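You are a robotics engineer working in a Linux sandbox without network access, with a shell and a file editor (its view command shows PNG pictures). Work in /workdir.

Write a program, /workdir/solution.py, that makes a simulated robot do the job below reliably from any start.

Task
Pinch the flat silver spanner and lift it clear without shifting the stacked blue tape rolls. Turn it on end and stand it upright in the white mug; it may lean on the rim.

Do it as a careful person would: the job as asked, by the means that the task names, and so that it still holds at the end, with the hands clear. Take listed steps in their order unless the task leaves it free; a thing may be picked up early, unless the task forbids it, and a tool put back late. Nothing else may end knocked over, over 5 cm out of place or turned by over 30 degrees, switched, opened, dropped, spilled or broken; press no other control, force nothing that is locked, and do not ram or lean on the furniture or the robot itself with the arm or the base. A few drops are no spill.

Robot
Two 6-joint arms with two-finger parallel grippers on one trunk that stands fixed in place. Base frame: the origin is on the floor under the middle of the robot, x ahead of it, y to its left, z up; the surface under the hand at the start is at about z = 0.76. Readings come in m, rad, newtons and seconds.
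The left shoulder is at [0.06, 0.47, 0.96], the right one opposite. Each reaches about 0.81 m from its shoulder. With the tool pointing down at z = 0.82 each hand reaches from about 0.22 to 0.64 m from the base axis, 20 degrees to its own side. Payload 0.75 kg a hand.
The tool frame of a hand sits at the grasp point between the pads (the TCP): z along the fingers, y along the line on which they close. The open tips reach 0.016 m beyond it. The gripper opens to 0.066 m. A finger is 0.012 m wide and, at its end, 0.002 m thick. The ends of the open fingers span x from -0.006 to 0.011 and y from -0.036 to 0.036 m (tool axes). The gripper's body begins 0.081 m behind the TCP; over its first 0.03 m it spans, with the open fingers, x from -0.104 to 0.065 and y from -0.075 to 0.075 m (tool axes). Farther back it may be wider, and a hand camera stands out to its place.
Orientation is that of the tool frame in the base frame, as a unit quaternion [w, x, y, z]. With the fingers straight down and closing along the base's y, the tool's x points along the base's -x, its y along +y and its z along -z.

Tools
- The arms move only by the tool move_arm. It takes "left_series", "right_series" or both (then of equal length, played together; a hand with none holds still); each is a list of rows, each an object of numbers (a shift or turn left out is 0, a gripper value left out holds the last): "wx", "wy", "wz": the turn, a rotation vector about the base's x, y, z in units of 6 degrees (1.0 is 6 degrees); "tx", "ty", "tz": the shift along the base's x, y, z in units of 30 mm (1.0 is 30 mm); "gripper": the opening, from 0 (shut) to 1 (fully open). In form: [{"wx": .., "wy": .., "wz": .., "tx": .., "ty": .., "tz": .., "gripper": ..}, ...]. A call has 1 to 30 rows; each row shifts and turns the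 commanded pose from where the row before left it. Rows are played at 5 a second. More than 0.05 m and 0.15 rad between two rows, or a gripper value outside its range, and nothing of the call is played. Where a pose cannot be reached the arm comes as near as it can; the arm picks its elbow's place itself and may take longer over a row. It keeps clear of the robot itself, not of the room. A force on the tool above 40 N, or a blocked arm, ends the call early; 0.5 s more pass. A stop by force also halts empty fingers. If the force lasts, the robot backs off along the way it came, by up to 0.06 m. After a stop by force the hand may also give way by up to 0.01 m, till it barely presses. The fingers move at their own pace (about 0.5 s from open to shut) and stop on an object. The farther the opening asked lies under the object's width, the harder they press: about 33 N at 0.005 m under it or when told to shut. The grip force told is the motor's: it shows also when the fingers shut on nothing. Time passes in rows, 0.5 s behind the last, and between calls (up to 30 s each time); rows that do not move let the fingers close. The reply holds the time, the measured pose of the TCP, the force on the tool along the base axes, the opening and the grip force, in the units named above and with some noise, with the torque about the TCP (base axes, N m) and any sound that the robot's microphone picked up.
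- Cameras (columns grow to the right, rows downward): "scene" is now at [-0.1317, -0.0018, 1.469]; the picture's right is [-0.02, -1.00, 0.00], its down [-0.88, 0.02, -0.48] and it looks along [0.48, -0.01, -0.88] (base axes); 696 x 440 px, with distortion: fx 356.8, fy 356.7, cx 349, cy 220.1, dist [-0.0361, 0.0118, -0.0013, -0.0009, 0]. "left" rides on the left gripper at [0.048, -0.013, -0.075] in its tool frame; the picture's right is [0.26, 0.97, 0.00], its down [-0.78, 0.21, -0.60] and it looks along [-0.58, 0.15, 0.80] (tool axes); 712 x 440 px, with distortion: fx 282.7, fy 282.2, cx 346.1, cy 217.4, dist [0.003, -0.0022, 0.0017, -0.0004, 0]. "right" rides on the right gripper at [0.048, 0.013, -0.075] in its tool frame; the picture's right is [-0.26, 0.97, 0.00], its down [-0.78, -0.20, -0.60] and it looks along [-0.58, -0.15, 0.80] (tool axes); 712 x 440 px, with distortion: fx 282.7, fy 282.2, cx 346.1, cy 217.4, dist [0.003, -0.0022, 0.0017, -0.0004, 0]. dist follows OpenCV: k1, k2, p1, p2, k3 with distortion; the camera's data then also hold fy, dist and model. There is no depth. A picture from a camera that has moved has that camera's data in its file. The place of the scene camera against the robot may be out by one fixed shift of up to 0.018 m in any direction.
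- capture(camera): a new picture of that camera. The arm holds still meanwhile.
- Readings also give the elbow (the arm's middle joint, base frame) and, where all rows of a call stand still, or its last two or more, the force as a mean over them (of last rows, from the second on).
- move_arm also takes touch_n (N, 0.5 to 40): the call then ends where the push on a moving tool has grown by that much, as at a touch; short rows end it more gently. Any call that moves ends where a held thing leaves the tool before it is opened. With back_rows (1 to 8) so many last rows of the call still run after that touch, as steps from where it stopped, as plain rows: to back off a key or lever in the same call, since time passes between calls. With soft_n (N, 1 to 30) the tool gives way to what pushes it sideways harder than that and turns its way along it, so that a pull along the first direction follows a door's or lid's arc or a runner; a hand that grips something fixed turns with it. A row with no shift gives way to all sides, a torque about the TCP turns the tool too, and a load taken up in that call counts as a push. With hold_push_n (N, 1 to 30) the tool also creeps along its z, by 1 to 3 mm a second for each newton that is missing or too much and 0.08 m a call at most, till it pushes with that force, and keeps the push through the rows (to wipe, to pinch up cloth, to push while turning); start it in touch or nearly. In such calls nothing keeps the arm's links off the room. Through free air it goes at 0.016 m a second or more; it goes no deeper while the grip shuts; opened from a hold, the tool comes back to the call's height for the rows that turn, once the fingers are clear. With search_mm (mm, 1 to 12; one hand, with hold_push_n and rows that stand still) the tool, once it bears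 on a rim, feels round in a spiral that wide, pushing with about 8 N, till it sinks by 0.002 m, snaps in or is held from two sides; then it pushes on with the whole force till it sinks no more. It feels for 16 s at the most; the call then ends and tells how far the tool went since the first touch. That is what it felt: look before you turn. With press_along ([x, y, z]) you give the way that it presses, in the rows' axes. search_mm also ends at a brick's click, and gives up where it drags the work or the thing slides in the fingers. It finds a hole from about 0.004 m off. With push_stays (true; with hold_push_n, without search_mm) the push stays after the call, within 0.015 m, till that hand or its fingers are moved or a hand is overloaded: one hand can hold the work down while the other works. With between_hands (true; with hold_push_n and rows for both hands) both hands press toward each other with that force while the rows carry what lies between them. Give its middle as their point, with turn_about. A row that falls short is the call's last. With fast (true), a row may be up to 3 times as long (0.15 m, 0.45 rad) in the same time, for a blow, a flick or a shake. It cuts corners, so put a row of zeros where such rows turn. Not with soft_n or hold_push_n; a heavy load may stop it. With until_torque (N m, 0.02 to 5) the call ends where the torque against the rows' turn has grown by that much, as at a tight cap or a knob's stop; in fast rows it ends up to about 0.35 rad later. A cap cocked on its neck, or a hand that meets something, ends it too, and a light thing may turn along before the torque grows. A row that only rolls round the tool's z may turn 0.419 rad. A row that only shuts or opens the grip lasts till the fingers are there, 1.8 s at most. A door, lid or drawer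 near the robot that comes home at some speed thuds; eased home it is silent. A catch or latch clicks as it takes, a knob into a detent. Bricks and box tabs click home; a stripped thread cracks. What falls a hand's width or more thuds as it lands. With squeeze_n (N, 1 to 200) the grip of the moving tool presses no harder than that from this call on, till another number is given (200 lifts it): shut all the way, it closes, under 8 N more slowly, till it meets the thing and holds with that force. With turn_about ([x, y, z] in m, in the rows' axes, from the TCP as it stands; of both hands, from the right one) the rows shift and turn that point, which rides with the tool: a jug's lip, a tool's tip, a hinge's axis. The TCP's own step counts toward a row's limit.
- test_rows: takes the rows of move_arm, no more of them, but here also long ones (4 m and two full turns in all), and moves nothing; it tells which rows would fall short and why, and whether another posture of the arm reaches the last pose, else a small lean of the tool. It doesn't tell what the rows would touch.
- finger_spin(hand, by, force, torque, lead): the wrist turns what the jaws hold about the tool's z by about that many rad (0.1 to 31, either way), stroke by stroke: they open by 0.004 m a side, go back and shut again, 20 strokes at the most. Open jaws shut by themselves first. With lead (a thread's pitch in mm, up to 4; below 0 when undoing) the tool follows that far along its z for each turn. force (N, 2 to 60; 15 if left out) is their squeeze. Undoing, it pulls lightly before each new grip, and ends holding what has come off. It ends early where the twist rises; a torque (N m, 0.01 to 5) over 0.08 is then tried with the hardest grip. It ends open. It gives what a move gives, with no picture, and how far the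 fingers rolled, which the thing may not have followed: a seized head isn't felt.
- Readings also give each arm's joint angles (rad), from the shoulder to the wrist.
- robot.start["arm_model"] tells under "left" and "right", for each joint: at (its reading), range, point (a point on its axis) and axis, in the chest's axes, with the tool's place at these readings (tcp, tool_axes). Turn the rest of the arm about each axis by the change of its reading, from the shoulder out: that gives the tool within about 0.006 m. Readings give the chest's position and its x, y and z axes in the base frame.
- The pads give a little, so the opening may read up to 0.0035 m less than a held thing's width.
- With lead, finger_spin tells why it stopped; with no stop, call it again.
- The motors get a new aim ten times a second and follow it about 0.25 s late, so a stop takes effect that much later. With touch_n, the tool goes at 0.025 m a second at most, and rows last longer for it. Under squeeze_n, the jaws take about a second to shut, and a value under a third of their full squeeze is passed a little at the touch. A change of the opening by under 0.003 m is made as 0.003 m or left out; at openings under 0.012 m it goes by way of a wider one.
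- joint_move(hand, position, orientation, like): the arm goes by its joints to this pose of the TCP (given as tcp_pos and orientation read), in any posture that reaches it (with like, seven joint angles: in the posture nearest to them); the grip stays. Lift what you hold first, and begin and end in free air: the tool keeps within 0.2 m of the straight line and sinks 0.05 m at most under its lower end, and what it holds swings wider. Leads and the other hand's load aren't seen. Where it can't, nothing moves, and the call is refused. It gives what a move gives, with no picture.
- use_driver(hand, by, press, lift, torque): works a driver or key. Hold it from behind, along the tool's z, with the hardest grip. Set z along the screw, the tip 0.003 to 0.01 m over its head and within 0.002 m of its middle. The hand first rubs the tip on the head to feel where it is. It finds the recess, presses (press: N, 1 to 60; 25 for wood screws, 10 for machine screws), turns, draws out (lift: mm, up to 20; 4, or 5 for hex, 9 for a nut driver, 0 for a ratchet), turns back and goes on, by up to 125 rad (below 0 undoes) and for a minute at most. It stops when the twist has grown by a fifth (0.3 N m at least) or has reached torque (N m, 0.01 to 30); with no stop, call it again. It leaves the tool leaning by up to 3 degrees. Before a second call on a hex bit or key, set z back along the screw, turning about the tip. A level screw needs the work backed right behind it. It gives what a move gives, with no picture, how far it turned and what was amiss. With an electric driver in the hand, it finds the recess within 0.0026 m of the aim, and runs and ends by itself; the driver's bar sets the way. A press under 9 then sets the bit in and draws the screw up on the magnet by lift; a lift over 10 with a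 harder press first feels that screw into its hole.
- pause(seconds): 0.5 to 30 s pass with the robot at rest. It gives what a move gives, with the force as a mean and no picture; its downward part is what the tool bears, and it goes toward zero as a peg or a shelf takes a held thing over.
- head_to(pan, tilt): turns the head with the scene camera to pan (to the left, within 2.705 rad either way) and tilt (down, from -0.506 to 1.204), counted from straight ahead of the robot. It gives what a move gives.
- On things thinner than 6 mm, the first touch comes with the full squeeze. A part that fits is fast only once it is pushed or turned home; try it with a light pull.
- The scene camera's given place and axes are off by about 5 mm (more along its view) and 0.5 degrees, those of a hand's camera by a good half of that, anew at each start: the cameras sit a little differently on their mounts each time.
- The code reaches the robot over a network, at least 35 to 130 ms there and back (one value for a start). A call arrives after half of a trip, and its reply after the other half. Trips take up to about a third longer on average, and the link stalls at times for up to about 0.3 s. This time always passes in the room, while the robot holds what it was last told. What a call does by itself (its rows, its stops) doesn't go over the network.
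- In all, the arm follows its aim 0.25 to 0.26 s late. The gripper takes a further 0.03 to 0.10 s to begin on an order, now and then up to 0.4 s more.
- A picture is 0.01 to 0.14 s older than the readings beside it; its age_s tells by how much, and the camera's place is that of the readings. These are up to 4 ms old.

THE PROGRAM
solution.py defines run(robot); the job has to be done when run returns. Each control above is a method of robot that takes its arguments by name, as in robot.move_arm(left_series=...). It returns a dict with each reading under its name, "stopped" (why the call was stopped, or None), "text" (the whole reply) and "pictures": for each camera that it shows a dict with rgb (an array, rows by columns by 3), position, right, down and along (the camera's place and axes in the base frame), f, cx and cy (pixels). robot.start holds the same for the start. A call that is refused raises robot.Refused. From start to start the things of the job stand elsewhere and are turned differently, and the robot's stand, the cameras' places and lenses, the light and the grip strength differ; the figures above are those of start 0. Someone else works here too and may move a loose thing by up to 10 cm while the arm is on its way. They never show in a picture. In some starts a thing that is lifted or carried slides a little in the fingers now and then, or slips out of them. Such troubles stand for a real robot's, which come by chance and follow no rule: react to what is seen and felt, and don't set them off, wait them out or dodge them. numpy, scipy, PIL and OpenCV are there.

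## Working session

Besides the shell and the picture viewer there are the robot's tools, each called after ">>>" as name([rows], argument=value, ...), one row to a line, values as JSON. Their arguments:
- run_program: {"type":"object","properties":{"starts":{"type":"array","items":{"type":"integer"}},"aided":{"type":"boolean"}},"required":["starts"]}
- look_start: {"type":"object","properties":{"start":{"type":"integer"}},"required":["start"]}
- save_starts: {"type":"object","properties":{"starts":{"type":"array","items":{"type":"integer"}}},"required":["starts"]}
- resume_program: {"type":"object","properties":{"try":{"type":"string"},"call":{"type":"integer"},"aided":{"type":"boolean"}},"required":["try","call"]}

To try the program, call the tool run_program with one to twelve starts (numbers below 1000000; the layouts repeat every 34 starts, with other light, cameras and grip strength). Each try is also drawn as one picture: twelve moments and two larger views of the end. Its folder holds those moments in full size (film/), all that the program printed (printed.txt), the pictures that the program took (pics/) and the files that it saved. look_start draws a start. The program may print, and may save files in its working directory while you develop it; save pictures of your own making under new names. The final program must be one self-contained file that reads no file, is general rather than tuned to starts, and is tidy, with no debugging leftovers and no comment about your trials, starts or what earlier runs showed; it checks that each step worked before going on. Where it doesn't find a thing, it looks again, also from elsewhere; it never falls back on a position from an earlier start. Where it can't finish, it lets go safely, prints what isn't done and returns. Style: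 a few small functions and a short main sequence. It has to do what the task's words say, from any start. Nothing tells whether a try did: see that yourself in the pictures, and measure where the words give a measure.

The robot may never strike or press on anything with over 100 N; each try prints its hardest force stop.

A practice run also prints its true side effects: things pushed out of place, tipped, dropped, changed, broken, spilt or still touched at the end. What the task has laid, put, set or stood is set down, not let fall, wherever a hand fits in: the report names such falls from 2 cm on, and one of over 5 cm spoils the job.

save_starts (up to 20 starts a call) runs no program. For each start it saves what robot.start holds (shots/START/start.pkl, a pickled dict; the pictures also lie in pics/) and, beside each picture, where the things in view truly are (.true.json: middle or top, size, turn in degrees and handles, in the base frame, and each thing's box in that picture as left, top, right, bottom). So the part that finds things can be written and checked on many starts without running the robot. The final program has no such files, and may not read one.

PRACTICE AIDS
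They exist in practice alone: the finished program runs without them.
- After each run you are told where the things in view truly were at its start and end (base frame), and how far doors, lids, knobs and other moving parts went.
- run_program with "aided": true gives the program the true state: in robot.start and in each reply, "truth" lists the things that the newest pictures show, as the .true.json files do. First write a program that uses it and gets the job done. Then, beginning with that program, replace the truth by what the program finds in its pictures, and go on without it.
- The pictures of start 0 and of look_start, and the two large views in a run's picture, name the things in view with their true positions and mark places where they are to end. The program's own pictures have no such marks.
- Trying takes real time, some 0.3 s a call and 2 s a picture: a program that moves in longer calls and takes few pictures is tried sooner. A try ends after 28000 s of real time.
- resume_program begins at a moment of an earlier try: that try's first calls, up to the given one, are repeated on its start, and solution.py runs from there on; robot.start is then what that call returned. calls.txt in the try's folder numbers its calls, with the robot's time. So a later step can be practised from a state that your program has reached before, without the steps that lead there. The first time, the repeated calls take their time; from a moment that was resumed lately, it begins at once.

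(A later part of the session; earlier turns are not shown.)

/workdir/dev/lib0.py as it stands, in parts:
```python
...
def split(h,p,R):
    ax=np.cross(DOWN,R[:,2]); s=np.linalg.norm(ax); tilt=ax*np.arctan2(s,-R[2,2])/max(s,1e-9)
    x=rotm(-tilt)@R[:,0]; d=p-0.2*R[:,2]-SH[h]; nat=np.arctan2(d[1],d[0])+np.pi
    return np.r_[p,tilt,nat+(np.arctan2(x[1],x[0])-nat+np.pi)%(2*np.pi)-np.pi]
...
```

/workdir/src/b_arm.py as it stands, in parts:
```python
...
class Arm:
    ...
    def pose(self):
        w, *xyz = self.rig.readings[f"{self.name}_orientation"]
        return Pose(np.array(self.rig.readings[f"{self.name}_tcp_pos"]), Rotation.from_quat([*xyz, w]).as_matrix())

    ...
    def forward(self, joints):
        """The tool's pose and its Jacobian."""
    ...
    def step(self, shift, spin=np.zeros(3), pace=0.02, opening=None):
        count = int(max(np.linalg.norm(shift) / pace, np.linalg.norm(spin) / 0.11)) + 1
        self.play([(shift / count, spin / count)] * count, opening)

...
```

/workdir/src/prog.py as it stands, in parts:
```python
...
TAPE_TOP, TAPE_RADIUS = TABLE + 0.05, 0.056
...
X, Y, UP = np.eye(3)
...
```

```bash
cd /workdir; cat src/b_arm.py; cat src/c_job.py
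```

```text
# ---------------------------------------------------------------- arms

OPEN, EMPTY = 0.066, 0.0005  # the grip's width when fully open, and when shut on nothing
WRIST_BEHIND, WRIST_REACH = 0.2, 0.6  # the wrist's distance from the TCP, and its greatest from the shoulder
STRAIGHT = 0.8  # an elbow bent by less than this counts as nearly straight
JOINTS = [0, 1, 3, 4, 5, 6]  # those of the seven angles in the readings that move


class Rig:
    """The robot's controls and its latest readings."""

    def __init__(self, robot):
        self.robot, self.readings = robot, dict(robot.start)
        self.arms = [Arm(self, "left", 1), Arm(self, "right", -1)]
        self.first_view = None

    def do(self, control, **arguments):
        try:
            reply = getattr(self.robot, control)(**arguments)
        except self.robot.Refused as refusal:
            raise Setback(f"{control} was refused: {refusal}") from None
        self.readings.update(reply)
        return reply

    def picture(self, camera):
        return self.do("capture", camera=camera)["pictures"][camera]

    def overview(self):
        """A view of the bench from the head, compared with the first such view."""
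        if not self.first_view:
            self.do("head_to", pan=0.0, tilt=0.9)
        view = View(self.picture("scene"))
        self.first_view = self.first_view or view
        view.compare(self.first_view)
        return view


class Arm:
    """One arm with its gripper and camera."""

    def __init__(self, rig, name, side):
        self.rig, self.name, self.side = rig, name, side
        model = {key: np.array(value) for key, value in rig.readings["arm_model"][name].items()}
        chest = np.array(rig.readings["chest position"])
        self.axes, self.points, self.zero = model["axis"][JOINTS], model["point"][JOINTS] + chest, model["at"][JOINTS]
        self.tool = Pose(model["tcp"] + chest, frame(model["tool_axes"][2], model["tool_axes"][0]))
        self.limits, self.shoulder = model["range"][JOINTS].T, self.points[1]
        self.home = Pose(np.array([0.26, side * 0.40, TABLE + 0.30]), frame(-UP, -X))
        self.lookout = Pose(np.array([0.34, side * 0.08, TABLE + 0.32]), frame(0.18 * X - UP, -X))
        self.camera_shift, self.camera_trust = np.zeros(3), 0.7  # replaced by any fit of the fingers that scores better
        self.picked_at = None  # the tool's pose where it took what it holds

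    @property
    def pose(self):
        w, *xyz = self.rig.readings[f"{self.name}_orientation"]
        return Pose(np.array(self.rig.readings[f"{self.name}_tcp_pos"]), Rotation.from_quat([*xyz, w]).as_matrix())

    @property
    def joints(self):
        return np.array(self.rig.readings[f"{self.name}_joint angles"])[JOINTS]

    @property
    def width(self):
        return self.rig.readings[f"{self.name}_grip_width"]

    @property
    def upthrust(self):
        return self.rig.readings[f"{self.name}_wrist_force"][2]

    def forward(self, joints):
        """The tool's pose and its Jacobian."""
        R, t, axes, points = np.eye(3), np.zeros(3), [], []
        for axis, point, step in zip(self.axes, self.points, turn(self.axes * (joints - self.zero)[:, None])):
            axes.append(R @ axis)
            points.append(R @ point + t)
            t, R = t + R @ (point - step @ point), R @ step
        p = R @ self.tool.p + t
        return Pose(p, R @ self.tool.R), np.c_[np.cross(axes, p - np.array(points)), axes].T

    def spare(self, pose):
        """How much farther than this pose the arm could reach."""
        return WRIST_REACH - np.linalg.norm(pose.p - WRIST_BEHIND * pose.R[:, 2] - self.shoulder)

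    def solve(self, goal):
        """Joint angles for a pose, clear of the joints' stops and of a straight wrist; else None."""
        joints = self.zero.copy()
        for _ in range(60):
            now, jacobian = self.forward(joints)
            error = np.r_[goal.p - now.p, turn_between(now.R, goal.R)]
            if abs(error).max() < 1e-4:
                break
            step = np.linalg.solve(jacobian.T @ jacobian + 1e-5 * np.eye(6), jacobian.T @ error)
            joints += step / max(1, abs(step).max() / 0.4)
        if joints[4] < 0:
            joints[3:] = joints[3] + np.pi, -joints[4], joints[5] + np.pi
        joints = (joints + np.pi) % (2 * np.pi) - np.pi
        inside = (joints > self.limits[0] + 0.05).all() and (joints < self.limits[1] - 0.05).all()
        return joints if abs(error).max() < 1e-3 and inside and joints[4] > 0.3 else None

    def reaches(self, poses, spare):
        """Whether the arm can pass through these poses without a flip of the wrist, with so much reach to spare."""
        if min(map(self.spare, poses)) < spare:
            return False
        postures = [self.solve(pose) for pose in poses]
        return all(q is not None and abs(q - postures[0]).max() < 1.2 for q in postures)

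    def play(self, steps, opening=None):
        """Send (shift, turn) steps as rows."""
        rows = [dict(zip(("tx", "ty", "tz", "wx", "wy", "wz"), map(float, [*shift / 0.03, *spin / (6 * DEG)])))
                for shift, spin in steps]
        if opening is not None:
            rows[0]["gripper"] = opening / OPEN
        for first in range(0, len(rows), 30):
            stopped = self.rig.do("move_arm", **{f"{self.name}_series": rows[first:first + 30]})["stopped"]
            if stopped and "force" in stopped and self.joints[2] < STRAIGHT and self.pose.p[2] > MUG_RIM + 0.03:
                return  # in free air, a nearly straight arm reads its own friction as a push
            if stopped:
                raise Setback(f"the {self.name} arm was stopped: {stopped}")

    def step(self, shift, spin=np.zeros(3), pace=0.02, opening=None):
        count = int(max(np.linalg.norm(shift) / pace, np.linalg.norm(spin) / 0.11)) + 1
        self.play([(shift / count, spin / count)] * count, opening)

    def near(self, goal, slack):
        now = self.pose
        return np.linalg.norm(goal.p - now.p) < slack and np.linalg.norm(turn_between(now.R, goal.R)) < 10 * slack

    def move(self, goal, slack=0.003, pace=0.02, tries=5):
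        """Go straight to a pose, aiming anew until the soft joints have got there."""
        for _ in range(tries):
            if self.near(goal, slack):
                return
            self.step(goal.p - self.pose.p, turn_between(self.pose.R, goal.R), pace)
            if self.upthrust > 17:
                raise Setback(f"the {self.name} hand has come down on something")

    def travel(self, goal):
        """Go far in legs that turn all joints evenly; a load is carried over the table's free front."""
        start, end = self.joints, self.solve(goal)
        if end is None:
            raise Setback(f"the {self.name} arm cannot reach {goal.p.round(2)}")
        bow = -0.1 * X if self.picked_at else 0
        for part in np.linspace(0, 1, int(abs(end - start).max() / 0.75) + 2)[1:-1]:
            p, R = self.forward(start + part * (end - start))[0]
            self.move(self.over(Pose(p + bow * np.sin(np.pi * part), R), 0), slack=0.04, pace=0.03, tries=3)
        self.move(goal, slack=0.008, pace=0.03)
        if not self.near(goal, 0.03):
            raise Setback(f"the {self.name} arm did not get to {goal.p.round(2)}")

    def over(self, pose, height):
        """The pose raised by a height, and drawn in toward the shoulder until it is in easy reach."""
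        inward = unit((self.shoulder - pose.p) * [1, 1, 0])
        choices = [Pose(pose.p + height * UP + by * inward, pose.R) for by in np.arange(0, 0.15, 0.005)]
        return next((choice for choice in choices if self.spare(choice) > 0.025), choices[0])

    def rise(self, height):
        """Lift the hand to at least this height above the table, at first straight up."""
        if self.pose.p[2] < TAPE_TOP + 0.02:
            self.step(0.05 * UP, pace=0.012)
        if self.pose.p[2] < TABLE + height - 0.02:
            self.move(self.over(self.pose, TABLE + height - self.pose.p[2]), slack=0.015)

    def feel_down(self, depth, push=10):
        """Sink straight down by this much in small steps, or until something bears a push (N)."""
        goal, stuck = self.pose.p - depth * UP, 0
        for _ in range(round(depth / 0.003) + 12):
            before = self.pose.p
            if before[2] < goal[2] + 0.0015 or stuck == 2:
                return
            self.step((goal - before) * [0.4, 0.4, 0] - 0.003 * UP)
            stuck = stuck + 1 if self.upthrust > push and before[2] - self.pose.p[2] < 0.001 else 0

    def grip(self, opening):
        self.play([(np.zeros(3), np.zeros(3))] * 3, opening)

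    def park(self):
        """Go aside, out of the head's view of the bench, and open the fingers."""
        if np.linalg.norm(self.pose.p - self.home.p) > 0.03:
            self.rise(0.24)
            self.travel(self.home)
        if self.width < OPEN - 0.001:
            self.grip(OPEN)

    def look(self):
        """A view from the hand's camera, its place corrected by where the open fingertips show."""
        picture, tool = self.rig.picture(self.name), self.pose
        view = View(picture)
        if self.width > OPEN - 0.001:
            tips, match = fit(view, FINGERS, tool, [0.012, 0.012, 0.012, 0, 0, 0], pull=0.01)
            if match > self.camera_trust:
                self.camera_shift, self.camera_trust = (tool.p - tips.p) @ tool.R, match
        view.centre += tool.R @ self.camera_shift
        return view


# ---------------------------------------------------------------- planning

PINCH = np.array([0.003, 0.0, -0.003])  # where the shank lies between the pads, in the tool frame
BALANCE = 0.014  # the pinch lies this far from the spanner's middle, toward its heavier open jaw
STRADDLE = 0.027  # the opening with which the fingers go down beside the shank
ON_TAPE = 0.002  # the height of the spanner's middle over the tape that it lies on
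HOVER = TAPE_TOP + 0.1  # the height from which the hand first looks at the spanner
# A way into the mug: the direction that the fingers point in, their slope at the end, and how much less at the rim.
Way = namedtuple("Way", "ahead slope ease")
WISHES = (29, 0.025), (29, 0.015), (29, 0.007), (24, 0.007), (19, 0.007), (19, 0)  # slope, and reach to spare
# Points on the gripper's body and on the knuckles, in the tool frame.
HAND = np.array([*product((-0.104, -0.02), np.linspace(-0.075, 0.075, 5), (-0.081, -0.111, -0.15)),
                 *product((0.065,), np.linspace(-0.075, 0.075, 5), (-0.081,)), (0, -0.035, -0.04), (0, 0.035, -0.04)])


def raised(pose, height):
    return Pose(pose.p + height * UP, pose.R)


def within(tool, pose):
    """A pose in the frame of another; placed() is the reverse."""
    return Pose((pose.p - tool.p) @ tool.R, tool.R.T @ pose.R)


def placed(tool, pose):
    return Pose(tool.p + tool.R @ pose.p, tool.R @ pose.R)


def pinch_pose(spanner, tilt):
    """The tool's pose for pinching a lying spanner by its edges, the fingers tilted toward its ring."""
    along, normal = spanner.R[:, 0], spanner.R[:, 2]
    R = frame(-np.sin(tilt) * along - np.cos(tilt) * normal, along)
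    return Pose(spanner.p + BALANCE * along - R @ PINCH, R)


def lies_on(tape, spanner):
    return np.isclose(within(tape, spanner).p[2], ON_TAPE)


def ring(spanner):
    """The tip of the spanner's ring end."""
    return spanner.p - HALF_LENGTH * spanner.R[:, 0]


def standing_pose(held, foot, ahead, lean):
    """The tool's pose that puts the held spanner's ring at a point, its top leaning ahead."""
    R = frame(np.cos(lean) * UP + np.sin(lean) * ahead, np.cross(ahead, UP)) @ frame(held.R[:, 0], Y).T
    return Pose(foot - R @ ring(held), R)


def clears(tool, top, radius, margin):
    """Whether the hand keeps a margin from an upright cylinder, given by the middle of its top."""
    offsets = tool.p + HAND @ tool.R.T - top
    return ((np.linalg.norm(offsets[:, :2], axis=1) > radius + margin) | (offsets[:, 2] > margin)).all()


def mug_poses(held, rim, way):
    """The tool's poses with the ring over the mug and on its floor.

    The fingers end sloping down into the mug's opening, so that they keep off the rim.
    """
    lean = np.clip(way.slope + np.arcsin(held.R[2, 0]), 8 * DEG, 20 * DEG)
    floor = standing_pose(held, rim - MUG_DEPTH * UP, way.ahead, lean)
    overhang = (floor.R @ (TIP - ring(held))) @ way.ahead
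    floor = Pose(floor.p + max(0.022 - overhang, -0.022) * way.ahead, floor.R)
    return standing_pose(held, rim + 0.025 * UP, way.ahead, lean - way.ease), floor


def way_in(arm, held, rim, tape, wishes=WISHES):
    """A way into the mug that keeps clear of the tape and meets the first wish that can be met."""
    outward = np.arctan2(*(rim - arm.shoulder)[1::-1])
    for (slope, spare), ease, swing in product(wishes, (0, 5, 10), (32, 42, 22, 55, -22, -32)):
        way = Way(turn((outward + arm.side * swing * DEG) * UP) @ X, slope * DEG, ease * DEG)
        entry, floor = mug_poses(held, rim, way)
        if clears(floor, tape.p, TAPE_RADIUS, 0.025) and arm.reaches([entry, floor], spare):
            return way
    raise Setback(f"the {arm.name} arm cannot stand the spanner in the mug")


def choose(arms, spanner, mug, tape):
    """An arm, a tilt for its pinch and its pose over the mug."""
    for (slope, spare), tilt, arm in product(WISHES, np.array([14, 20, 5, 28, 36]) * DEG, arms):
        tool = pinch_pose(spanner, tilt)
        held = within(tool, spanner)
        free = clears(tool, mug.p, MUG_RADIUS, 0.005) and clears(tool, tape.p, TAPE_RADIUS, 0.005)
        if free and arm.reaches([tool, raised(tool, 0.05)], spare):
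            with suppress(Setback):
                return arm, tilt, mug_poses(held, mug.p, way_in(arm, held, mug.p, tape, [(slope, spare)]))[0]
    raise Setback("neither hand can get at both the spanner and the mug")


# ---------------------------------------------------------------- finding things

COARSE = 8, 4, 2, 1.2  # blurs for things that fill much of the picture


def find_round(view, shape, height):
    """The top of the mug or of the tape anywhere on the bench, or None."""
    top, match = fit(view, shape, raised(BENCH, height), [*BENCH_HALF, 0, 0, 0, 0], 16000, (2.5, 1.2), pull=0)
    return top if match > 0.65 else None


def fit_standing(view, mug):
    """The best pose of a spanner that has its ring on the mug's floor and leans on the far half of the rim."""
    def poses(x):
        foot = np.c_[0.028 * x[:, :2], np.full(len(x), -MUG_DEPTH)]
        along = unit(0.033 * np.c_[np.cos(1.8 * x[:, 2]), np.sin(1.8 * x[:, 2]), np.zeros(len(x))] - foot)
        angles = np.c_[1.8 * x[:, 3], -np.arcsin(along[:, 2]), np.arctan2(along[:, 1], along[:, 0])]
        return mug.p + foot + HALF_LENGTH * along, Rotation.from_euler("xyz", angles).as_matrix()

    return search(view, JAW_END, poses, count=4, samples=10000, blurs=(2, 1), pull=0)


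def find_spanner(view, mug, tape):
    """The spanner on the tape, in the mug or anywhere on the table; or None."""
    on_tape, match = fit(view, SPANNER, raised(tape, ON_TAPE), [0.04, 0.04, 0, 0, 0, np.pi], 12000, (2, 1), pull=0)
    if match > 0.53:
        return on_tape
    anywhere = raised(BENCH, TABLE + 0.005), [*BENCH_HALF, 0, 0, 0, np.pi]
    lying, match = fit(view.news or view, SPANNER, *anywhere, 100000, (2, 1), pull=0)
    if view.news:
        standing, standing_match = fit_standing(view.news, mug)
        if standing_match > max(0.5, match - 0.1):
            return standing
    return lying if match > (0.42 if view.news else 0.75) else None


def lookouts(rig):
    """Views of the bench: from the head and then, while more are wanted, from each hand."""
    yield rig.overview()
    for arm in rig.arms:
        arm.travel(arm.lookout)
        view = arm.look()
        arm.park()
        yield view


def survey(rig):
    """The poses of the spanner, the mug's rim and the tape's top."""
    for view in lookouts(rig):
        tape = find_round(view, TAPE, TAPE_TOP)
        mug = tape and find_round(view.beside(tape.p, TAPE_RADIUS), MUG, MUG_RIM)
        spanner = mug and find_spanner(view, mug, tape)
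        if spanner:
            return spanner, mug, tape
    raise Setback("no camera shows the spanner together with the mug and the tape")


def refit(view, shape, guess, spread, *effort, least=0.6):
    """A thing near where it was seen. A poor match, or one at the edge of a wide search, means that it has gone."""
    pose, match = fit(view, shape, guess, spread, *effort)
    strayed = abs(within(guess, pose).p[:2]) > 0.9 * np.maximum(spread[:2], 0.02)
    if match < least or strayed.any():
        raise Setback(f"the {shape.name} is not where it was seen")
    return pose


def sight_spanner(view, spanner, tape):
    """The spanner and the tape as the hand first sees them. The tape gives the height of a spanner on it."""
    if not lies_on(tape, spanner):
        return refit(view, SPANNER, raised(spanner, 0.02), [0.06, 0.06, 0.045, 0, 0.5, 0.4], 60000, COARSE), tape
    seen = refit(view, TAPE, tape, [0.055, 0.055, 0.03, 0.15, 0.15, 0], 6000, COARSE)
    return refit(view, SPANNER, placed(seen, within(tape, spanner)), [0.025, 0.025, 0, 0, 0, 0.25]), seen


def track_spanner(view, spanner, tape):
    """The spanner and the tape from nearer by, where the fingers hide much of the tape."""
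    if not lies_on(tape, spanner):
        return refit(view, SPANNER, spanner, [0.012, 0.012, 0.012, 0, 0.06, 0.06]), tape
    seen = refit(view, TAPE, tape, [0.015, 0.015, 0.009, 0.045, 0.045, 0], 6000, COARSE, least=0.35)
    return refit(view, SPANNER, placed(seen, within(tape, spanner)), [0.001, 0.005, 0, 0, 0, 0.06]), seen


def check_held(arm, view, held):
    """The spanner's pose in the tool frame, as it shows between the fingers now."""
    if arm.width < EMPTY:
        raise Setback("the spanner has slipped from the pinch")
    before = placed(arm.pose, held)
    now, _ = fit(view, OUTLINE, before, [0.02, 0.003, 0.025, 0.08, 0.45, 0.1], 9000, pull=0.1)
    for spanner in (now, before):
        if view.score(NECK, spanner.p[None], spanner.R[None], 2.5)[0] > 0.38:
            return within(arm.pose, spanner)
    raise Setback("the spanner has swung round in the pinch")


def check_mug(arm, view, mug):
    """The rim as it shows through the gap between the fingers; a faint one counts only where it was before."""
    seen, match = fit(view.through_gap(arm.pose, arm.width), MUG, mug, [0.04, 0.04, 0, 0, 0, 0], 3000, (4, 2, 1.2))
    if match < (0.35 if np.linalg.norm(seen.p - mug.p) < 0.01 else 0.6):
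        raise Setback("the mug is no longer under the spanner")
    return seen


# ---------------------------------------------------------------- the steps

TRIES = 5


def sight_mug(arm, mug, entry):
    """The rim as this arm finds it, in the posture in which it will set the spanner in."""
    arm.travel(arm.over(entry, 0.015))
    return refit(arm.look(), MUG, mug, [0.055, 0.055, 0.025, 0.1, 0.1, 0], 6000, COARSE)


def hover(arm, spanner, tape, tilt):
    """Bring the open hand over the spanner and find it from there."""
    tool = pinch_pose(spanner, tilt)
    back = 0.1 * np.tan(tilt + 0.3) * spanner.R[:, 0]
    arm.travel(arm.over(Pose(tool.p + back, tool.R), HOVER - tool.p[2]))
    return sight_spanner(arm.look(), spanner, tape)


def approach_pose(arm, spanner, tilt, height):
    """The pinch pose raised by a height, or by a little less if the hand has sunk that far already."""
    tool = pinch_pose(spanner, tilt)
    return raised(tool, np.clip(arm.pose.p[2] - tool.p[2], height - 0.008, height))


def straddle(arm, spanner, tape, tilt):
    """Bring the fingers down on both sides of the shank, correcting by eye on the way."""
    arm.grip(STRADDLE)
    stages = (0.06, 0.01), (0.03, 0.003), (0.016, 0.003)  # height and slack; the last dips into the tape's hole
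    for height, slack in stages[:3 if lies_on(tape, spanner) else 2]:
        for _ in range(4):
            arm.move(approach_pose(arm, spanner, tilt, height), 0.7 * slack, pace=0.012, tries=1)
            spanner, tape = track_spanner(arm.look(), spanner, tape)
            miss = abs(within(approach_pose(arm, spanner, tilt, height), arm.pose).p * [0.7, 1, 0.6]).max()
            if miss < slack:
                break
        if miss > slack + 0.004:
            raise Setback("the fingers did not get over the spanner")
    arm.feel_down(arm.pose.p[2] - pinch_pose(spanner, tilt).p[2])
    spanner, _ = track_spanner(arm.look(), spanner, tape)
    if abs(within(spanner, arm.pose).p[1]) > 0.009:
        raise Setback("the fingers did not get round the spanner")
    return spanner


def pinch_and_lift(arm, spanner):
    """Shut the fingers and lift the spanner clear. Returns its pose in the tool frame."""
    lying, in_plane = within(arm.pose, spanner), np.array([1, 0, 1])
    arm.picked_at = arm.pose
    arm.grip(0.0)
    arm.step(0.055 * UP, pace=0.012)
    expected = Pose(lying.p * in_plane, frame(lying.R[:, 2] * in_plane, lying.R[:, 0] * in_plane))
    return check_held(arm, arm.look(), expected)


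def turn_over_mug(arm, held, mug, tape):
    """Turn the spanner on end with its ring over the mug. Returns how it is held and the tool's pose to sink to."""
    way = way_in(arm, held, mug.p, tape)
    arm.rise(0.18)
    arm.travel(arm.over(mug_poses(held, mug.p, way)[0], 0.015))
    for slack in (0.007, 0.007, 0.008, 0.01, 0.012):
        view = arm.look()
        held, mug = check_held(arm, view, held), check_mug(arm, view, mug)
        if not arm.reaches(mug_poses(held, mug.p, way), 0):
            way = way_in(arm, held, mug.p, tape)
        entry, floor = mug_poses(held, mug.p, way)
        if arm.near(raised(entry, arm.pose.p[2] - entry.p[2]), slack):
            return held, floor
        arm.move(entry, slack=0.005, tries=3)
    raise Setback("the spanner did not come over the mug")


def stand_in_mug(arm, held, floor):
    """Lower the spanner until the mug's floor bears it, let go and draw the hand away."""
    for height in (0.06, 0.008):
        arm.move(raised(floor, height), pace=0.012, tries=2)
        now = check_held(arm, arm.look(), held)
        floor, held = raised(floor, floor.R[2] @ (ring(held) - ring(now))), now
    arm.feel_down(0.025, push=4)
    if arm.pose.p[2] > floor.p[2] + 0.02:
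        raise Setback("the spanner is caught above the mug's floor")
    arm.step(0.008 * UP)
    arm.picked_at = None
    arm.grip(STRADDLE)
    arm.move(raised(arm.pose, 0.03), slack=0.01, pace=0.008)
    arm.step(-0.07 * floor.R[:, 2] + 0.04 * UP, opening=OPEN)


def clear_hand(arm):
    """Lay down what the hand still holds where it was picked up, and park the arm."""
    if arm.picked_at and arm.width > EMPTY:
        arm.rise(0.24)
        arm.travel(arm.over(arm.picked_at, HOVER - arm.picked_at.p[2]))
        arm.move(raised(arm.picked_at, 0.015), pace=0.012)
        arm.feel_down(arm.pose.p[2] - arm.picked_at.p[2], push=6)
        arm.grip(0.02)
    arm.picked_at = None
    arm.park()


def move_spanner(rig, spanner, mug, tape):
    """One try at the whole job."""
    arm, tilt, entry = choose(rig.arms, spanner, mug, tape)
    mug = sight_mug(arm, mug, entry)
    spanner, tape = hover(arm, spanner, tape, tilt)
    spanner = straddle(arm, spanner, tape, tilt)
    held = pinch_and_lift(arm, spanner)
    held, floor = turn_over_mug(arm, held, mug, tape)
    stand_in_mug(arm, held, floor)


def run(robot):
    rig = Rig(robot)
    for tries_left in range(TRIES, -1, -1):
        try:
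            for arm in rig.arms:
                clear_hand(arm)
            spanner, mug, tape = survey(rig)
            if spanner.R[2, 0] > np.cos(45 * DEG):
                print("Done: the spanner stands in the mug.")
                return
            if tries_left:
                move_spanner(rig, spanner, mug, tape)
        except Setback as setback:
            print(f"Setback: {setback}.")
    print("Not done: the spanner is not seen standing in the mug.")
```

```bash
cd /workdir/dev; echo ---hook; cat hook.py; echo ---e14; cat e14.py; echo ---q18; cat q18.py; echo ---q17; cat q17.py; echo ---t32; cat t32.py; echo ---u; cat u.py; echo ---L; cat L.py; ls ../runs | tail -40
```

```text
---hook


# ---- development logging
import pickle as _pk, sys as _sys, traceback as _tb
_LOG=[]; _fit=search; _run=run; _do=Rig.do; _DEV={}
def _who():
    f=_sys._getframe(2); n=[]
    while f:
        if f.f_globals is globals() and not f.f_code.co_name.startswith(('_','<')): n.append(f.f_code.co_name)
        f=f.f_back
    return '/'.join(n[::-1][2:])
def search(view,shape,*a,**k):
    r=_fit(view,shape,*a,**k)
    name=[n for n,s in globals().items() if s is shape][0].replace('OUTLINE','SPANNER')
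    _LOG.append(dict(kind='fit',who=_who(),shape=name,pic=view.lens,centre=view.centre.copy(),pose=tuple(r[0]),q=float(r[1]))); return r
def _do2(self,control,**a):
    if 'before' in _DEV: _DEV['before'](self,control,a,_who())
    r=_do(self,control,**a); _LOG.append(dict(kind=control,who=_who(),args=a,reply=r))
    if control=='capture' and a['camera']!='scene' and 'truth' in r and _DEV.get('truth',0):
        _LOG.append(dict(kind='capture',who='truth',args=dict(camera='scene'),reply=self.robot.capture(camera='scene')))
    return r
Rig.do=_do2
def run(robot):
    _LOG.append(dict(kind='start',who='',args={},reply=dict(robot.start)))
    try: _run(robot)
    except Exception as e: print('CRASH',str(e)[:120] if isinstance(e,Setback) else _tb.format_exc()[-400:])
    _pk.dump(_LOG,open('log.pkl','wb'))
---e14

# experiment: repeated pinch, carry and put-back with several squeezes
TRIES=5; _N=[0]; _SQ=[200]*12
def _before(rig,control,a,who):
    if control=='move_arm' and 'pinch_and_lift/grip' in who: a['squeeze_n']=_SQ[_N[0]]
_DEV['before']=_before
def move_spanner(rig,spanner,mug,tape):
    arm,tilt,entry=choose(rig.arms,spanner,mug,tape)
    spanner,tape=hover(arm,spanner,tape,tilt)
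    spanner=straddle(arm,spanner,tape,tilt); ws=[]
    try:
        held=pinch_and_lift(arm,spanner); ws.append(arm.width); F=rig.readings[arm.name+'_grasp_force']
        arm.rise(.18); arm.travel(arm.over(entry,.015)); ws.append(arm.width)
        now=check_held(arm,arm.look(),held)
        arm.travel(arm.over(arm.picked_at,HOVER-arm.picked_at.p[2])); ws.append(arm.width)
        end=check_held(arm,arm.look(),now)
        print(_SQ[_N[0]],'F%.0f'%F,(np.array(ws)*1e3).round(1),*[((x.p-held.p)[::2]*1e3).round().astype(int) for x in (now,end)],'%.0f'%((np.arcsin(end.R[2,0])-np.arcsin(held.R[2,0]))/DEG))
    finally: _N[0]+=1
---q18
from L import *
for d in sorted(glob.glob('/workdir/runs/%s*'%sys.argv[1])):
    L=load(d); print(d[-12:]); P=None; h='left'; T0=None
    for i,e in enumerate(L):
        if 'reply' not in e: continue
        h=hand(e) or h; T=tool(e['last'],h)
        t=[t for t in e['reply'].get('truth',[]) if 'tape' in t['name'] and t['centre'][2]>.785]
        if t:
            p=np.array(t[0]['centre'])
            if P is not None and abs(p-P).max()>.0005: print(' ',i,'/'.join(e['who'].split('/')[1:-1]),h[0],'tape',((p-P)*1e3).round().astype(int),'tcp',((T.p-T0.p)*1e3).round().astype(int),'z%.0f'%(T.p[2]*1e3),'F',np.round(e['last'][h+'_wrist_force']).astype(int))
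            P=p
        T0=T
---q17
from L import *
for d in sorted(glob.glob('/workdir/runs/%s*'%sys.argv[1])):
    L=load(d); print(d[-12:]); P=None; out=[]
    for i,e in enumerate(L):
        if e['kind']=='fit' and e['shape']=='TAPE' and 'find_round' in e['who'] and e['centre'][2]>1.3:
            p=e['pose'][0]; P=p if P is None else P; s=L[i+2]
            out.append('%d:%s/%s'%(i,((p-P)[:2]*1e3).round().astype(int),((s['pose'][0]-p)[:2]*1e3).round().astype(int) if s['q']>.5 else '-'))
    print('  ',' '.join(out))
---t32
from u import *
def pic(d,n):
    j=json.load(open(d+'/pics/'+n+'.json')); j['rgb']=cv2.imread(d+'/pics/'+n+'.png')[...,::-1].copy(); return j
if __name__=='__main__':
    d='/workdir/runs/031_start224'; v0=View(pic(d,'007_scene')); ims=[]
    for n in ('077_scene','109_scene'):
        v=View(pic(d,n)); v.compare(v0); tape=find_round(v,TAPE,TAPE_TOP); mug=find_round(v.beside(tape.p,TAPE_RADIUS),MUG,MUG_RIM)
        S,q=fit_standing(v.news,mug); Ly,ql=fit(v.news,SPANNER,raised(BENCH,TABLE+.005),[*BENCH_HALF,0,0,0,np.pi],100000,(2,1),0)
        print(n,mug.p*1e3,'stand',S.p*1e3,q,'lying',Ly.p*1e3,ql)
        u,w=v.pixels((mug.p-v.centre)@v.axes); u,w=int(u),int(w); c=lambda im:im[(w-60)*5:(w+25)*5,(u-45)*5:(u+40)*5]
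        if not ims: ims.append(c(draw(v0,[],5)))
        ims+=[c(draw(v,[],5)),c(draw(v,[(JAW_END,S)],5))] if len(ims)<2 else []
    mont(ims,3,'/workdir/m0.png')
---u
import sys,pickle,json,time,glob
sys.path.insert(0,'/workdir/src')
from prog import *
np.set_printoptions(precision=1,suppress=True,linewidth=200)
def quatR(q): return Rotation.from_quat([q[1],q[2],q[3],q[0]]).as_matrix()
def draw(v,items,sc=1,gam=.7):
    im=cv2.resize((255*(v.lens['rgb']/255)**gam).astype(np.uint8)[...,::-1],None,fx=sc,fy=sc,interpolation=cv2.INTER_CUBIC).copy()
    for sh,po in items:
        u,w=v.pixels((sh.edges[:,:3]@po.R.T+po.p-v.centre)@v.axes)
        for a,b in zip(u,w):
            if abs(a)<5000 and abs(b)<5000: cv2.circle(im,(int(round((a+.5)*sc-.5)),int(round((b+.5)*sc-.5))),1 if sc>=1.5 else 0,(0,255,0),-1)
    return im
def mont(ims,cols,out='m0.png'):
    ims=list(ims)
    while len(ims)%cols: ims.append(np.zeros_like(ims[0]))
    cv2.imwrite(out,np.vstack([np.hstack(ims[i:i+cols]) for i in range(0,len(ims),cols)]))
def logs(d):
    last={}
    for tag,r in pickle.load(open(d+'/log.pkl','rb')):
        last={**last,**r}; yield tag,r,last
def tool(last,h): return Pose(np.array(last[h+'_tcp_pos']),quatR(last[h+'_orientation']))
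---L
"""log helpers + text summary:  python3 dev/L.py RUN [from] [to]"""
from u import *
import os
def load(d):
    if not os.path.isdir(d): d=sorted(glob.glob('/workdir/runs/'+d+'*'))[0]
    L=pickle.load(open(d+'/log.pkl','rb')); last={}
    for e in L:
        if 'reply' in e: last={**last,**e['reply']}
        e['last']=last
    return L
def true(e,name):
    for t in e['reply'].get('truth',[]):
        if name in json.dumps(t)[:80]: return t
def hand(e):
    a=e.get('args',{})
    return 'left' if 'left_series' in a else 'right' if 'right_series' in a else None
if __name__=='__main__':
    L=load(sys.argv[1]); a=int(sys.argv[2]) if len(sys.argv)>2 else 0; b=int(sys.argv[3]) if len(sys.argv)>3 else 9999
    h='left'
    for i,e in enumerate(L):
        h=hand(e) or h
        if not a<=i<=b: continue
        who='/'.join(e['who'].split('/')[-2:])
        if e['kind']=='move_arm':
            T=tool(e['last'],h); r=e['reply']
            print(i,'%.0fs'%r['time'],'/'.join(e['who'].split('/')[-3:-1]),h[0],len(e['args'][h+'_series']),(T.p*1000).round().astype(int),'w%.1f'%(r[h+'_grip_width']*1000),'F',np.round(r[h+'_wrist_force']).astype(int),(r['stopped'] or '')[:60])
        elif e['kind']=='fit':
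            T=tool(e['last'],h); P=Pose(*e['pose']); w=within(T,P)
            print(i,'  fit',e['shape'],'q%.2f'%e['q'],(P.p*1000).round().astype(int),'tool',w.p*1000,'axis',(w.R[:,0]*100).round().astype(int) if e['shape']=='SPANNER' else '')
027_start7
028_start10
028_start20
028_start21
028_start31
029_start102
029_start104
029_start109
029_start112
029_start115
029_start122
029_start123
029_start128
029_start130
029_start131
030_start115
030_start122
030_start123
030_start128
031_start204
031_start205
031_start206
031_start207
031_start211
031_start214
031_start217
031_start224
031_start225
031_start231
031_start233
031_start235
032_start214
032_start224
033_start214
034_start214
035_start214
035_start41
035_start42
036_start214
036_start41
```

```bash
cd /workdir; python3 - <<'E'
import re
p='src/b_arm.py'; s=open(p).read()
old='''    def rise(self, height):
        """Lift the hand to at least this height above the table, at first straight up."""
        if self.pose.p[2] < TAPE_TOP + 0.02:
            self.step(0.05 * UP, pace=0.012)
'''
new='''    def hoist(self, height):
        """Lift by the shoulder alone: joints that break loose one after another would first swing the hand aside."""
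        twist = self.forward(self.joints)[1][:, 1]
        self.step(*np.split(twist * height / twist[2], 2), pace=0.012)

    def rise(self, height):
        """Lift the hand to at least this height above the table."""
        if self.pose.p[2] < TAPE_TOP + 0.02:
            self.hoist(0.055)
'''
assert old in s; open(p,'w').write(s.replace(old,new))
p='src/c_job.py'; s=open(p).read()
old="    arm.step(0.055 * UP, pace=0.012)\n"
assert old in s; open(p,'w').write(s.replace(old,"    arm.hoist(0.06)\n"))
E
sh dev/build.sh dev/hook.py dev/e14.py; cd dev; OMP_NUM_THREADS=1 python3 q18.py 036
```

```text
036_start214
  139 feel_down/step r tape [0 0 1] tcp [ 0  0 -2] z813 F [5 5 6]
  140 grip r tape [ 0  0 -1] tcp [-1 -1 -3] z810 F [-6 -9  2]
  211 park/rise/step r tape [-1 -1  0] tcp [-3 -5 22] z832 F [ 0 -2 -9]
  252 pinch_and_lift/step r tape [-4 -6  0] tcp [ -7 -10  19] z830 F [  0  -1 -10]
  316 pinch_and_lift/grip r tape [-1  0  1] tcp [ 0  0 -1] z812 F [-10 -12   4]
  317 pinch_and_lift/step r tape [ 0 -1 -1] tcp [-4 -5 24] z836 F [  0  -1 -10]
  343 park/rise/step r tape [-2 -1  0] tcp [-4 -6 23] z836 F [-1 -1 -8]
/036_start41
  67 feel_down/step l tape [0 0 1] tcp [ 0 -1 -1] z820 F [ 7 -8  7]
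  69 grip l tape [ 0  0 -1] tcp [-1  2 -4] z815 F [0 2 4]
  110 pinch_and_lift/grip r tape [ 0 -1  0] tcp [-1 -2 -3] z810 F [ 1  2 10]
  111 pinch_and_lift/step r tape [-6 -8  0] tcp [ -7 -11  11] z821 F [  0   0 -10]
  180 pinch_and_lift/step r tape [ -3 -12   0] tcp [ -4 -13  10] z817 F [  0   1 -10]
  250 pinch_and_lift/grip r tape [ 0 -1  0] tcp [ 0  0 -2] z808 F [2 4 9]
  350 park/rise/step r tape [-2 -2  0] tcp [-4 -5 21] z824 F [ 0  0 -9]
```

>>> run_program(starts=[214,41], aided=true)

```text
start 214: the program ran to its end; ended at 310 s after 261 calls; force stops 0; side effects: none; picture: runs/037_start214/film.png
truly, at the start (base frame, m): 14 mm spanner middle [0.38, 0.02, 0.812], turned -90.0 degrees; mug top [0.4, -0.2, 0.767], turned -90.0 degrees; masking tape middle [0.38, 0.02, 0.797], turned -90.0 degrees; masking tape middle [0.38, 0.02, 0.772], turned -90.0 degrees; mug middle [0.4, -0.218, 0.807], turned -90.0 degrees; test box switch middle [0.509, 0.0, 0.812], turned to -12.0 degrees (shut -12.0, open 12.0); black test button middle [0.54, 0.022, 0.812], slid to -0.0 (shut 0.0, open 0.002); red reset button middle [0.54, -0.017, 0.812], slid to -0.0 (shut 0.0, open 0.002); front test outlet middle [0.517, -0.067, 0.801], slid to -0.0 (shut 0.0, open 0.0); cross screwdriver middle [0.5, 0.22, 0.775], turned -96.0 degrees; rear test outlet middle [0.571, -0.067, 0.801], slid to -0.0 (shut 0.0, open 0.0); steel washer middle [0.58, 0.12, 0.761], turned -33.0 degrees; power strip cord middle [0.568, -0.28, 0.772]; twist tie middle [0.578, -0.287, 0.776]; steel nut middle [0.6, 0.19, 0.764], turned -59.0 degrees; steel nut middle [0.625, 0.15, 0.764], turned -33.0 degrees
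truly, at the end (base frame, m): 14 mm spanner middle [0.385, 0.014, 0.812], turned -93.0 degrees; mug top [0.4, -0.2, 0.767], turned -90.0 degrees; mug middle [0.4, -0.218, 0.807], turned -90.0 degrees; number 4 strip outlet middle [0.56, -0.468, 0.789], slid to -0.0 (shut 0.0, open 0.0); cross screwdriver middle [0.5, 0.22, 0.775], turned -96.0 degrees; power strip switch middle [0.584, -0.432, 0.8], turned to -12.0 degrees (shut -12.0, open 12.0); number 5 strip outlet middle [0.571, -0.539, 0.789], slid to -0.0 (shut 0.0, open 0.0); marker pen middle [0.58, 0.35, 0.769], turned -10.0 degrees; power strip cord middle [0.568, -0.28, 0.772]; twist tie middle [0.578, -0.287, 0.776]
truly, parts that move: test box switch turns from -12 (shut) to 12 (open) degrees: -12 at the start, -12 to -12 on the way, -12 at the end; black test button slides from 0 (shut) to 2 (open) mm: -0 at the start, -0 to -0 on the way, -0 at the end; red reset button slides from 0 (shut) to 2 (open) mm: -0 at the start, -0 to -0 on the way, -0 at the end; front test outlet slides from 0 (shut) to 0 (open) mm: -0 at the start, -0 to -0 on the way, -0 at the end; rear test outlet slides from 0 (shut) to 0 (open) mm: -0 at the start, -0 to -0 on the way, -0 at the end; power strip switch turns from -12 (shut) to 12 (open) degrees: -12 at the start, -12 to -12 on the way, -12 at the end; number 4 strip outlet slides from 0 (shut) to 0 (open) mm: -0 at the start, -0 to -0 on the way, -0 at the end; number 5 strip outlet slides from 0 (shut) to 0 (open) mm: -0 at the start, -0 to -0 on the way, -0 at the end
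200 F33 [10.8 12.2 12.2] [4 3] [5 2] 13
200 F33 [10.8 12.2 12.2] [2 4] [5 3] 10
200 F33 [10.8 10.4  9.7] [ 3 -1] [ 3 -6] -2
200 F33 [11.2 12.2 12.2] [4 1] [2 2] -2
200 F33 [11.2 10.4 10.4] [2 1] [ 4 -3] -4
Not done: the spanner is not seen standing in the mug.

start 41: the program ran to its end; ended at 210 s after 159 calls; force stops 0; side effects: none; picture: runs/037_start41/film.png
truly, at the start (base frame, m): 14 mm spanner middle [0.38, 0.07, 0.812], turned -90.0 degrees; mug top [0.4, -0.15, 0.767], turned -90.0 degrees; masking tape middle [0.38, 0.07, 0.797], turned -90.0 degrees; masking tape middle [0.38, 0.07, 0.772], turned -90.0 degrees; test box switch middle [0.509, 0.05, 0.812], turned to -12.0 degrees (shut -12.0, open 12.0); mug middle [0.4, -0.168, 0.807], turned -90.0 degrees; black test button middle [0.54, 0.072, 0.812], slid to -0.0 (shut 0.0, open 0.002); red reset button middle [0.54, 0.033, 0.812], slid to -0.0 (shut 0.0, open 0.002); front test outlet middle [0.517, -0.017, 0.801], slid to -0.0 (shut 0.0, open 0.0); rear test outlet middle [0.571, -0.017, 0.801], slid to -0.0 (shut 0.0, open 0.0); cross screwdriver middle [0.5, 0.27, 0.775], turned -96.0 degrees; steel washer middle [0.58, 0.17, 0.761], turned -33.0 degrees; power strip cord middle [0.568, -0.23, 0.772]; twist tie middle [0.578, -0.237, 0.776]; power strip switch middle [0.584, -0.382, 0.8], turned to -12.0 degrees (shut -12.0, open 12.0); number 4 strip outlet middle [0.56, -0.418, 0.789], slid to -0.0 (shut 0.0, open 0.0)
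truly, at the end (base frame, m): 14 mm spanner middle [0.385, 0.067, 0.819], turned -89.0 degrees; mug middle [0.4, -0.168, 0.807], turned -90.0 degrees; cross screwdriver middle [0.5, 0.27, 0.775], turned -96.0 degrees; number 4 strip outlet middle [0.56, -0.418, 0.789], slid to -0.0 (shut 0.0, open 0.0); power strip switch middle [0.584, -0.382, 0.8], turned to -12.0 degrees (shut -12.0, open 12.0); number 5 strip outlet middle [0.571, -0.489, 0.789], slid to -0.0 (shut 0.0, open 0.0); marker pen middle [0.58, 0.4, 0.769], turned -10.0 degrees; masking tape middle [0.38, 0.07, 0.797], turned -90.0 degrees; power strip middle [0.599, -0.482, 0.779], turned -82.0 degrees
truly, parts that move: test box switch turns from -12 (shut) to 12 (open) degrees: -12 at the start, -12 to -12 on the way, -12 at the end; black test button slides from 0 (shut) to 2 (open) mm: -0 at the start, -0 to -0 on the way, -0 at the end; red reset button slides from 0 (shut) to 2 (open) mm: -0 at the start, -0 to -0 on the way, -0 at the end; front test outlet slides from 0 (shut) to 0 (open) mm: -0 at the start, -0 to -0 on the way, -0 at the end; rear test outlet slides from 0 (shut) to 0 (open) mm: -0 at the start, -0 to -0 on the way, -0 at the end; power strip switch turns from -12 (shut) to 12 (open) degrees: -12 at the start, -12 to -12 on the way, -12 at the end; number 4 strip outlet slides from 0 (shut) to 0 (open) mm: -0 at the start, -0 to -0 on the way, -0 at the end; number 1 strip outlet slides from 0 (shut) to 0 (open) mm: -0 at the start, -0 to -0 on the way, -0 at the end
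200 F33 [10.6 10.6 10.6] [ 2 -3] [ 0 -1] -2
200 F33 [11.5 11.5 10.9] [0 1] [-1  5] -3
Setback: the spanner is not where it was seen.
Setback: the spanner is not where it was seen.
Setback: the spanner is not where it was seen.
Not done: the spanner is not seen standing in the mug.
```

```bash
cd /workdir/dev; export OMP_NUM_THREADS=1; python3 q18.py 037; python3 L.py 037_start41 | sed -n '55,140p'
```

```text
037_start214
  63 move/step r tape [0 0 1] tcp [-1 -2 -4] z825 F [2 1 6]
  66 feel_down/step r tape [ 0  0 -1] tcp [ 0  0 -3] z817 F [-2 -4  9]
  68 feel_down/step r tape [1 1 0] tcp [1 1 0] z816 F [ 1  0 13]
  69 grip r tape [0 1 0] tcp [ -2  -3 -10] z807 F [-2 -3  4]
  70 park/rise/hoist/step r tape [ 0 -1  0] tcp [ 4  6 24] z831 F [-1 -1 -9]
  137 feel_down/step r tape [0 1 0] tcp [0 1 0] z817 F [ 4  5 12]
  138 feel_down/step r tape [0 1 0] tcp [0 1 0] z817 F [ 5  8 14]
  139 grip r tape [-1 -1  0] tcp [ -1  -3 -10] z806 F [7 8 5]
  140 park/rise/hoist/step r tape [ 0 -1  0] tcp [ 3  5 25] z831 F [-1 -1 -9]
  256 pinch_and_lift/grip r tape [-1  0  0] tcp [ 0  0 -1] z813 F [-7 -9  6]
  283 feel_down/step r tape [1 1 0] tcp [0 1 0] z817 F [-11 -14   9]
  347 feel_down/step r tape [0 0 1] tcp [ 0  0 -1] z814 F [-5 -8  7]
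  349 grip r tape [ 0  0 -1] tcp [-1 -1 -5] z808 F [-2 -4  4]
/037_start41
  76 feel_down/step l tape [0 0 1] tcp [ 1 -1  0] z811 F [ 13 -20   0]
  77 grip l tape [ 0  0 -1] tcp [ 0  0 -1] z810 F [ 12 -18  -3]
65 66s move/step l 1 [383  65 909] w10.6 F [-16  22  -4] 
66 68s move/step l 8 [386  62 829] w10.6 F [ 3 -5  4] 
67 68s move/step l 1 [382  67 817] w10.6 F [  8 -11   0] 
68 69s move/step l 1 [383  68 817] w10.6 F [ 1  0 -4] 
69 70s move/step l 1 [382  67 820] w10.6 F [-5  8 -7] 
70 71s move/step l 1 [383  66 820] w10.6 F [ 6 -7 -7] 
71 72s feel_down/step l 1 [383  65 820] w10.6 F [ 7 -9 -4] 
72 72s feel_down/step l 1 [384  64 820] w10.6 F [ 14 -19  -3] 
73 73s feel_down/step l 1 [383  65 815] w10.6 F [ 15 -20  -4] 
74 74s feel_down/step l 1 [382  66 812] w10.6 F [ 14 -20  -4] 
75 75s feel_down/step l 1 [382  66 812] w10.6 F [  8 -11  -2] 
76 76s feel_down/step l 1 [382  64 811] w10.6 F [ 13 -20   0] 
77 77s clear_hand/grip l 3 [383  65 810] w20.6 F [ 12 -18  -3] 
78 78s hoist/step l 5 [390  53 856] w20.6 F [-1  2 -8] 
79 81s move/step l 8 [ 377   70 1002] w20.6 F [ 0  1 -8] 
80 82s move/step l 5 [ 389  191 1073] w20.6 F [ 15 -14   6] 
81 84s move/step l 5 [ 339  315 1090] w20.6 F [12 -7  5] 
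82 86s move/step l 5 [ 259  404 1064] w20.6 F [ 9 -4  7] 
83 87s park/grip l 3 [ 258  404 1063] w66.0 F [ 6 -3  3] 
85   fit TAPE q0.89 [384  73 810] tool [-126.6 -327.4  258.1] axis 
86   fit MUG q1.07 [ 405 -146  855] tool [-147.  -546.5  216.9] axis 
87   fit SPANNER q0.73 [387  73 812] tool [-129.5 -327.3  256.1] axis [   2 -100    2]
88 89s move/step l 4 [ 323  338 1068] w66.0 F [-8  6 -9] 
89 91s move/step l 4 [ 368  245 1042] w66.0 F [-12  10  -8] 
90 92s move/step l 4 [380 143 990] w66.0 F [-13  14  -6] 
91 94s move/step l 5 [354  48 908] w66.0 F [-14  22  -3] 
93   fit FINGERS q1.02 [352  46 907] tool [2.7 2.3 0.3] axis 
94   fit TAPE q1.06 [386  71 811] tool [  1.5 -30.6 100.4] axis 
95   fit SPANNER q0.96 [388  73 813] tool [ -0.4 -32.3  98.8] axis [ 97   2 -24]
96 96s straddle/grip l 3 [354  47 908] w27.0 F [-11  16  -1] 
97 97s move/step l 5 [386  59 875] w27.0 F [ 2 -5  5] 
99   fit TAPE q0.87 [385  72 809] tool [ 3.   4.3 67.4] axis 
100   fit SPANNER q0.92 [386  74 811] tool [ 1.   3.2 65.8] axis [ 97   1 -23]
101 99s move/step l 4 [385  63 839] w27.0 F [ 2 -5  5] 
103   fit TAPE q0.73 [384  72 809] tool [-0.4  2.7 30.8] axis 
104   fit SPANNER q0.92 [385  73 811] tool [-2.1  1.4 29.2] axis [ 97  -1 -23]
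105 100s move/step l 2 [387  65 825] w27.0 F [ 4 -5  4] 
107   fit TAPE q0.65 [383  71 809] tool [-1.6  4.1 17.2] axis 
108   fit SPANNER q0.92 [385  73 811] tool [-3.2  2.9 15.5] axis [ 97   1 -24]
109 102s feel_down/step l 1 [386  65 822] w27.0 F [ 4 -4  5] 
110 102s feel_down/step l 1 [386  65 819] w27.0 F [0 1 5] 
111 103s feel_down/step l 1 [386  65 816] w27.0 F [2 0 5] 
112 104s feel_down/step l 1 [387  64 814] w27.0 F [ 2 -3  4] 
113 105s feel_down/step l 1 [387  65 810] w27.0 F [ 4 -5  5] 
114 106s feel_down/step l 1 [387  65 807] w27.0 F [ 3 -4  5] 
116   fit TAPE q0.52 [383  71 809] tool [-6.6  3.9 -0.8] axis 
117   fit SPANNER q0.91 [384  72 811] tool [-8.2  3.  -2.5] axis [ 97   1 -24]
118 108s pinch_and_lift/grip l 3 [387  65 806] w10.2 F [  8 -13   8] 
119 109s hoist/step l 6 [392  55 838] w11.5 F [-1  3 -8] 
121   fit SPANNER q0.44 [393  62 836] tool [-6.5  0.1  3.7] axis [ 99   0 -12]
122 112s move/step l 6 [387  63 940] w11.5 F [ 0  1 -9] 
123 114s move/step l 7 [369  40 942] w11.5 F [ 14 -23   1] 
124 116s move/step l 7 [352  13 936] w11.5 F [ 11 -23   1] 
125 117s move/step l 7 [350 -16 942] w11.5 F [ 10 -24  -2] 
126 119s move/step l 7 [355 -48 966] w11.5 F [-4 14 -5] 
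127 122s move/step l 8 [371 -88 975] w11.5 F [-8 20  0] 
128 124s move/step l 8 [ 399 -121  980] w11.5 F [-8 20 -1] 
129 126s move/step l 8 [ 422 -159  995] w11.5 F [-10  23   0] 
131   fit SPANNER q0.31 [ 422 -161  987] tool [-7.   0.8  4.2] axis [ 99   0 -17]
132 129s move/step l 8 [ 401 -125  953] w11.5 F [ 10 -25  -4] 
133 131s move/step l 8 [373 -88 960] w11.2 F [  9 -24  -4] 
134 133s move/step l 7 [350 -50 941] w11.2 F [  7 -24  -4] 
135 135s move/step l 7 [345 -16 924] w10.9 F [  5 -17  -5] 
136 137s move/step l 7 [348  17 916] w10.9 F [-1  1 -8] 
137 139s move/step l 7 [364  42 925] w10.9 F [-11  19  -4] 
138 141s move/step l 7 [383  68 911] w10.9 F [-16  22  -5] 
140   fit SPANNER q0.35 [382  78 906] tool [-8.   1.3  8.3] axis [ 98   0 -17]
141 143s move/step l 5 [366  90 980] w10.6 F [  0   1 -10] 
142 144s move/step l 2 [ 366   91 1000] w10.6 F [  0   2 -10] 
143 145s move/step l 4 [380  70 934] w10.6 F [ 2 -4  5] 
144 146s move/step l 1 [381  69 906] w10.6 F [-16  22  -6] 
145 148s move/step l 8 [390  64 826] w10.6 F [ 2 -5  4] 
146 149s move/step l 1 [388  66 820] w10.6 F [ 4 -6  3] 
147 150s move/step l 1 [386  67 819] w10.6 F [-14  20   0] 
148 150s move/step l 1 [386  63 822] w10.6 F [-14  21   0] 
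149 151s feel_down/step l 1 [386  64 820] w10.6 F [-10  15   2] 
150 152s feel_down/step l 1 [387  63 819] w10.6 F [-4  6  4] 
151 153s feel_down/step l 1 [387  62 817] w0.4 F [-2  3  4] 
152 154s feel_down/step l 1 [387  62 814] w0.4 F [ 5 -5  5] 
153 154s feel_down/step l 1 [387  62 812] w0.4 F [ 6 -7  6] 
154 155s feel_down/step l 1 [387  62 811] w0.4 F [  8 -11  10] 
155 156s feel_down/step l 1 [387  62 811] w0.4 F [  8 -12  13] 
156 157s clear_hand/grip l 3 [386  63 806] w19.5 F [ 3 -5  5] 
157 159s hoist/step l 5 [392  55 833] w19.5 F [-1  1 -8] 
158 161s move/step l 9 [ 376   75 1005] w19.5 F [-1  2 -9] 
159 163s move/step l 5 [ 386  193 1074] w19.5 F [ 15 -15   8] 
```

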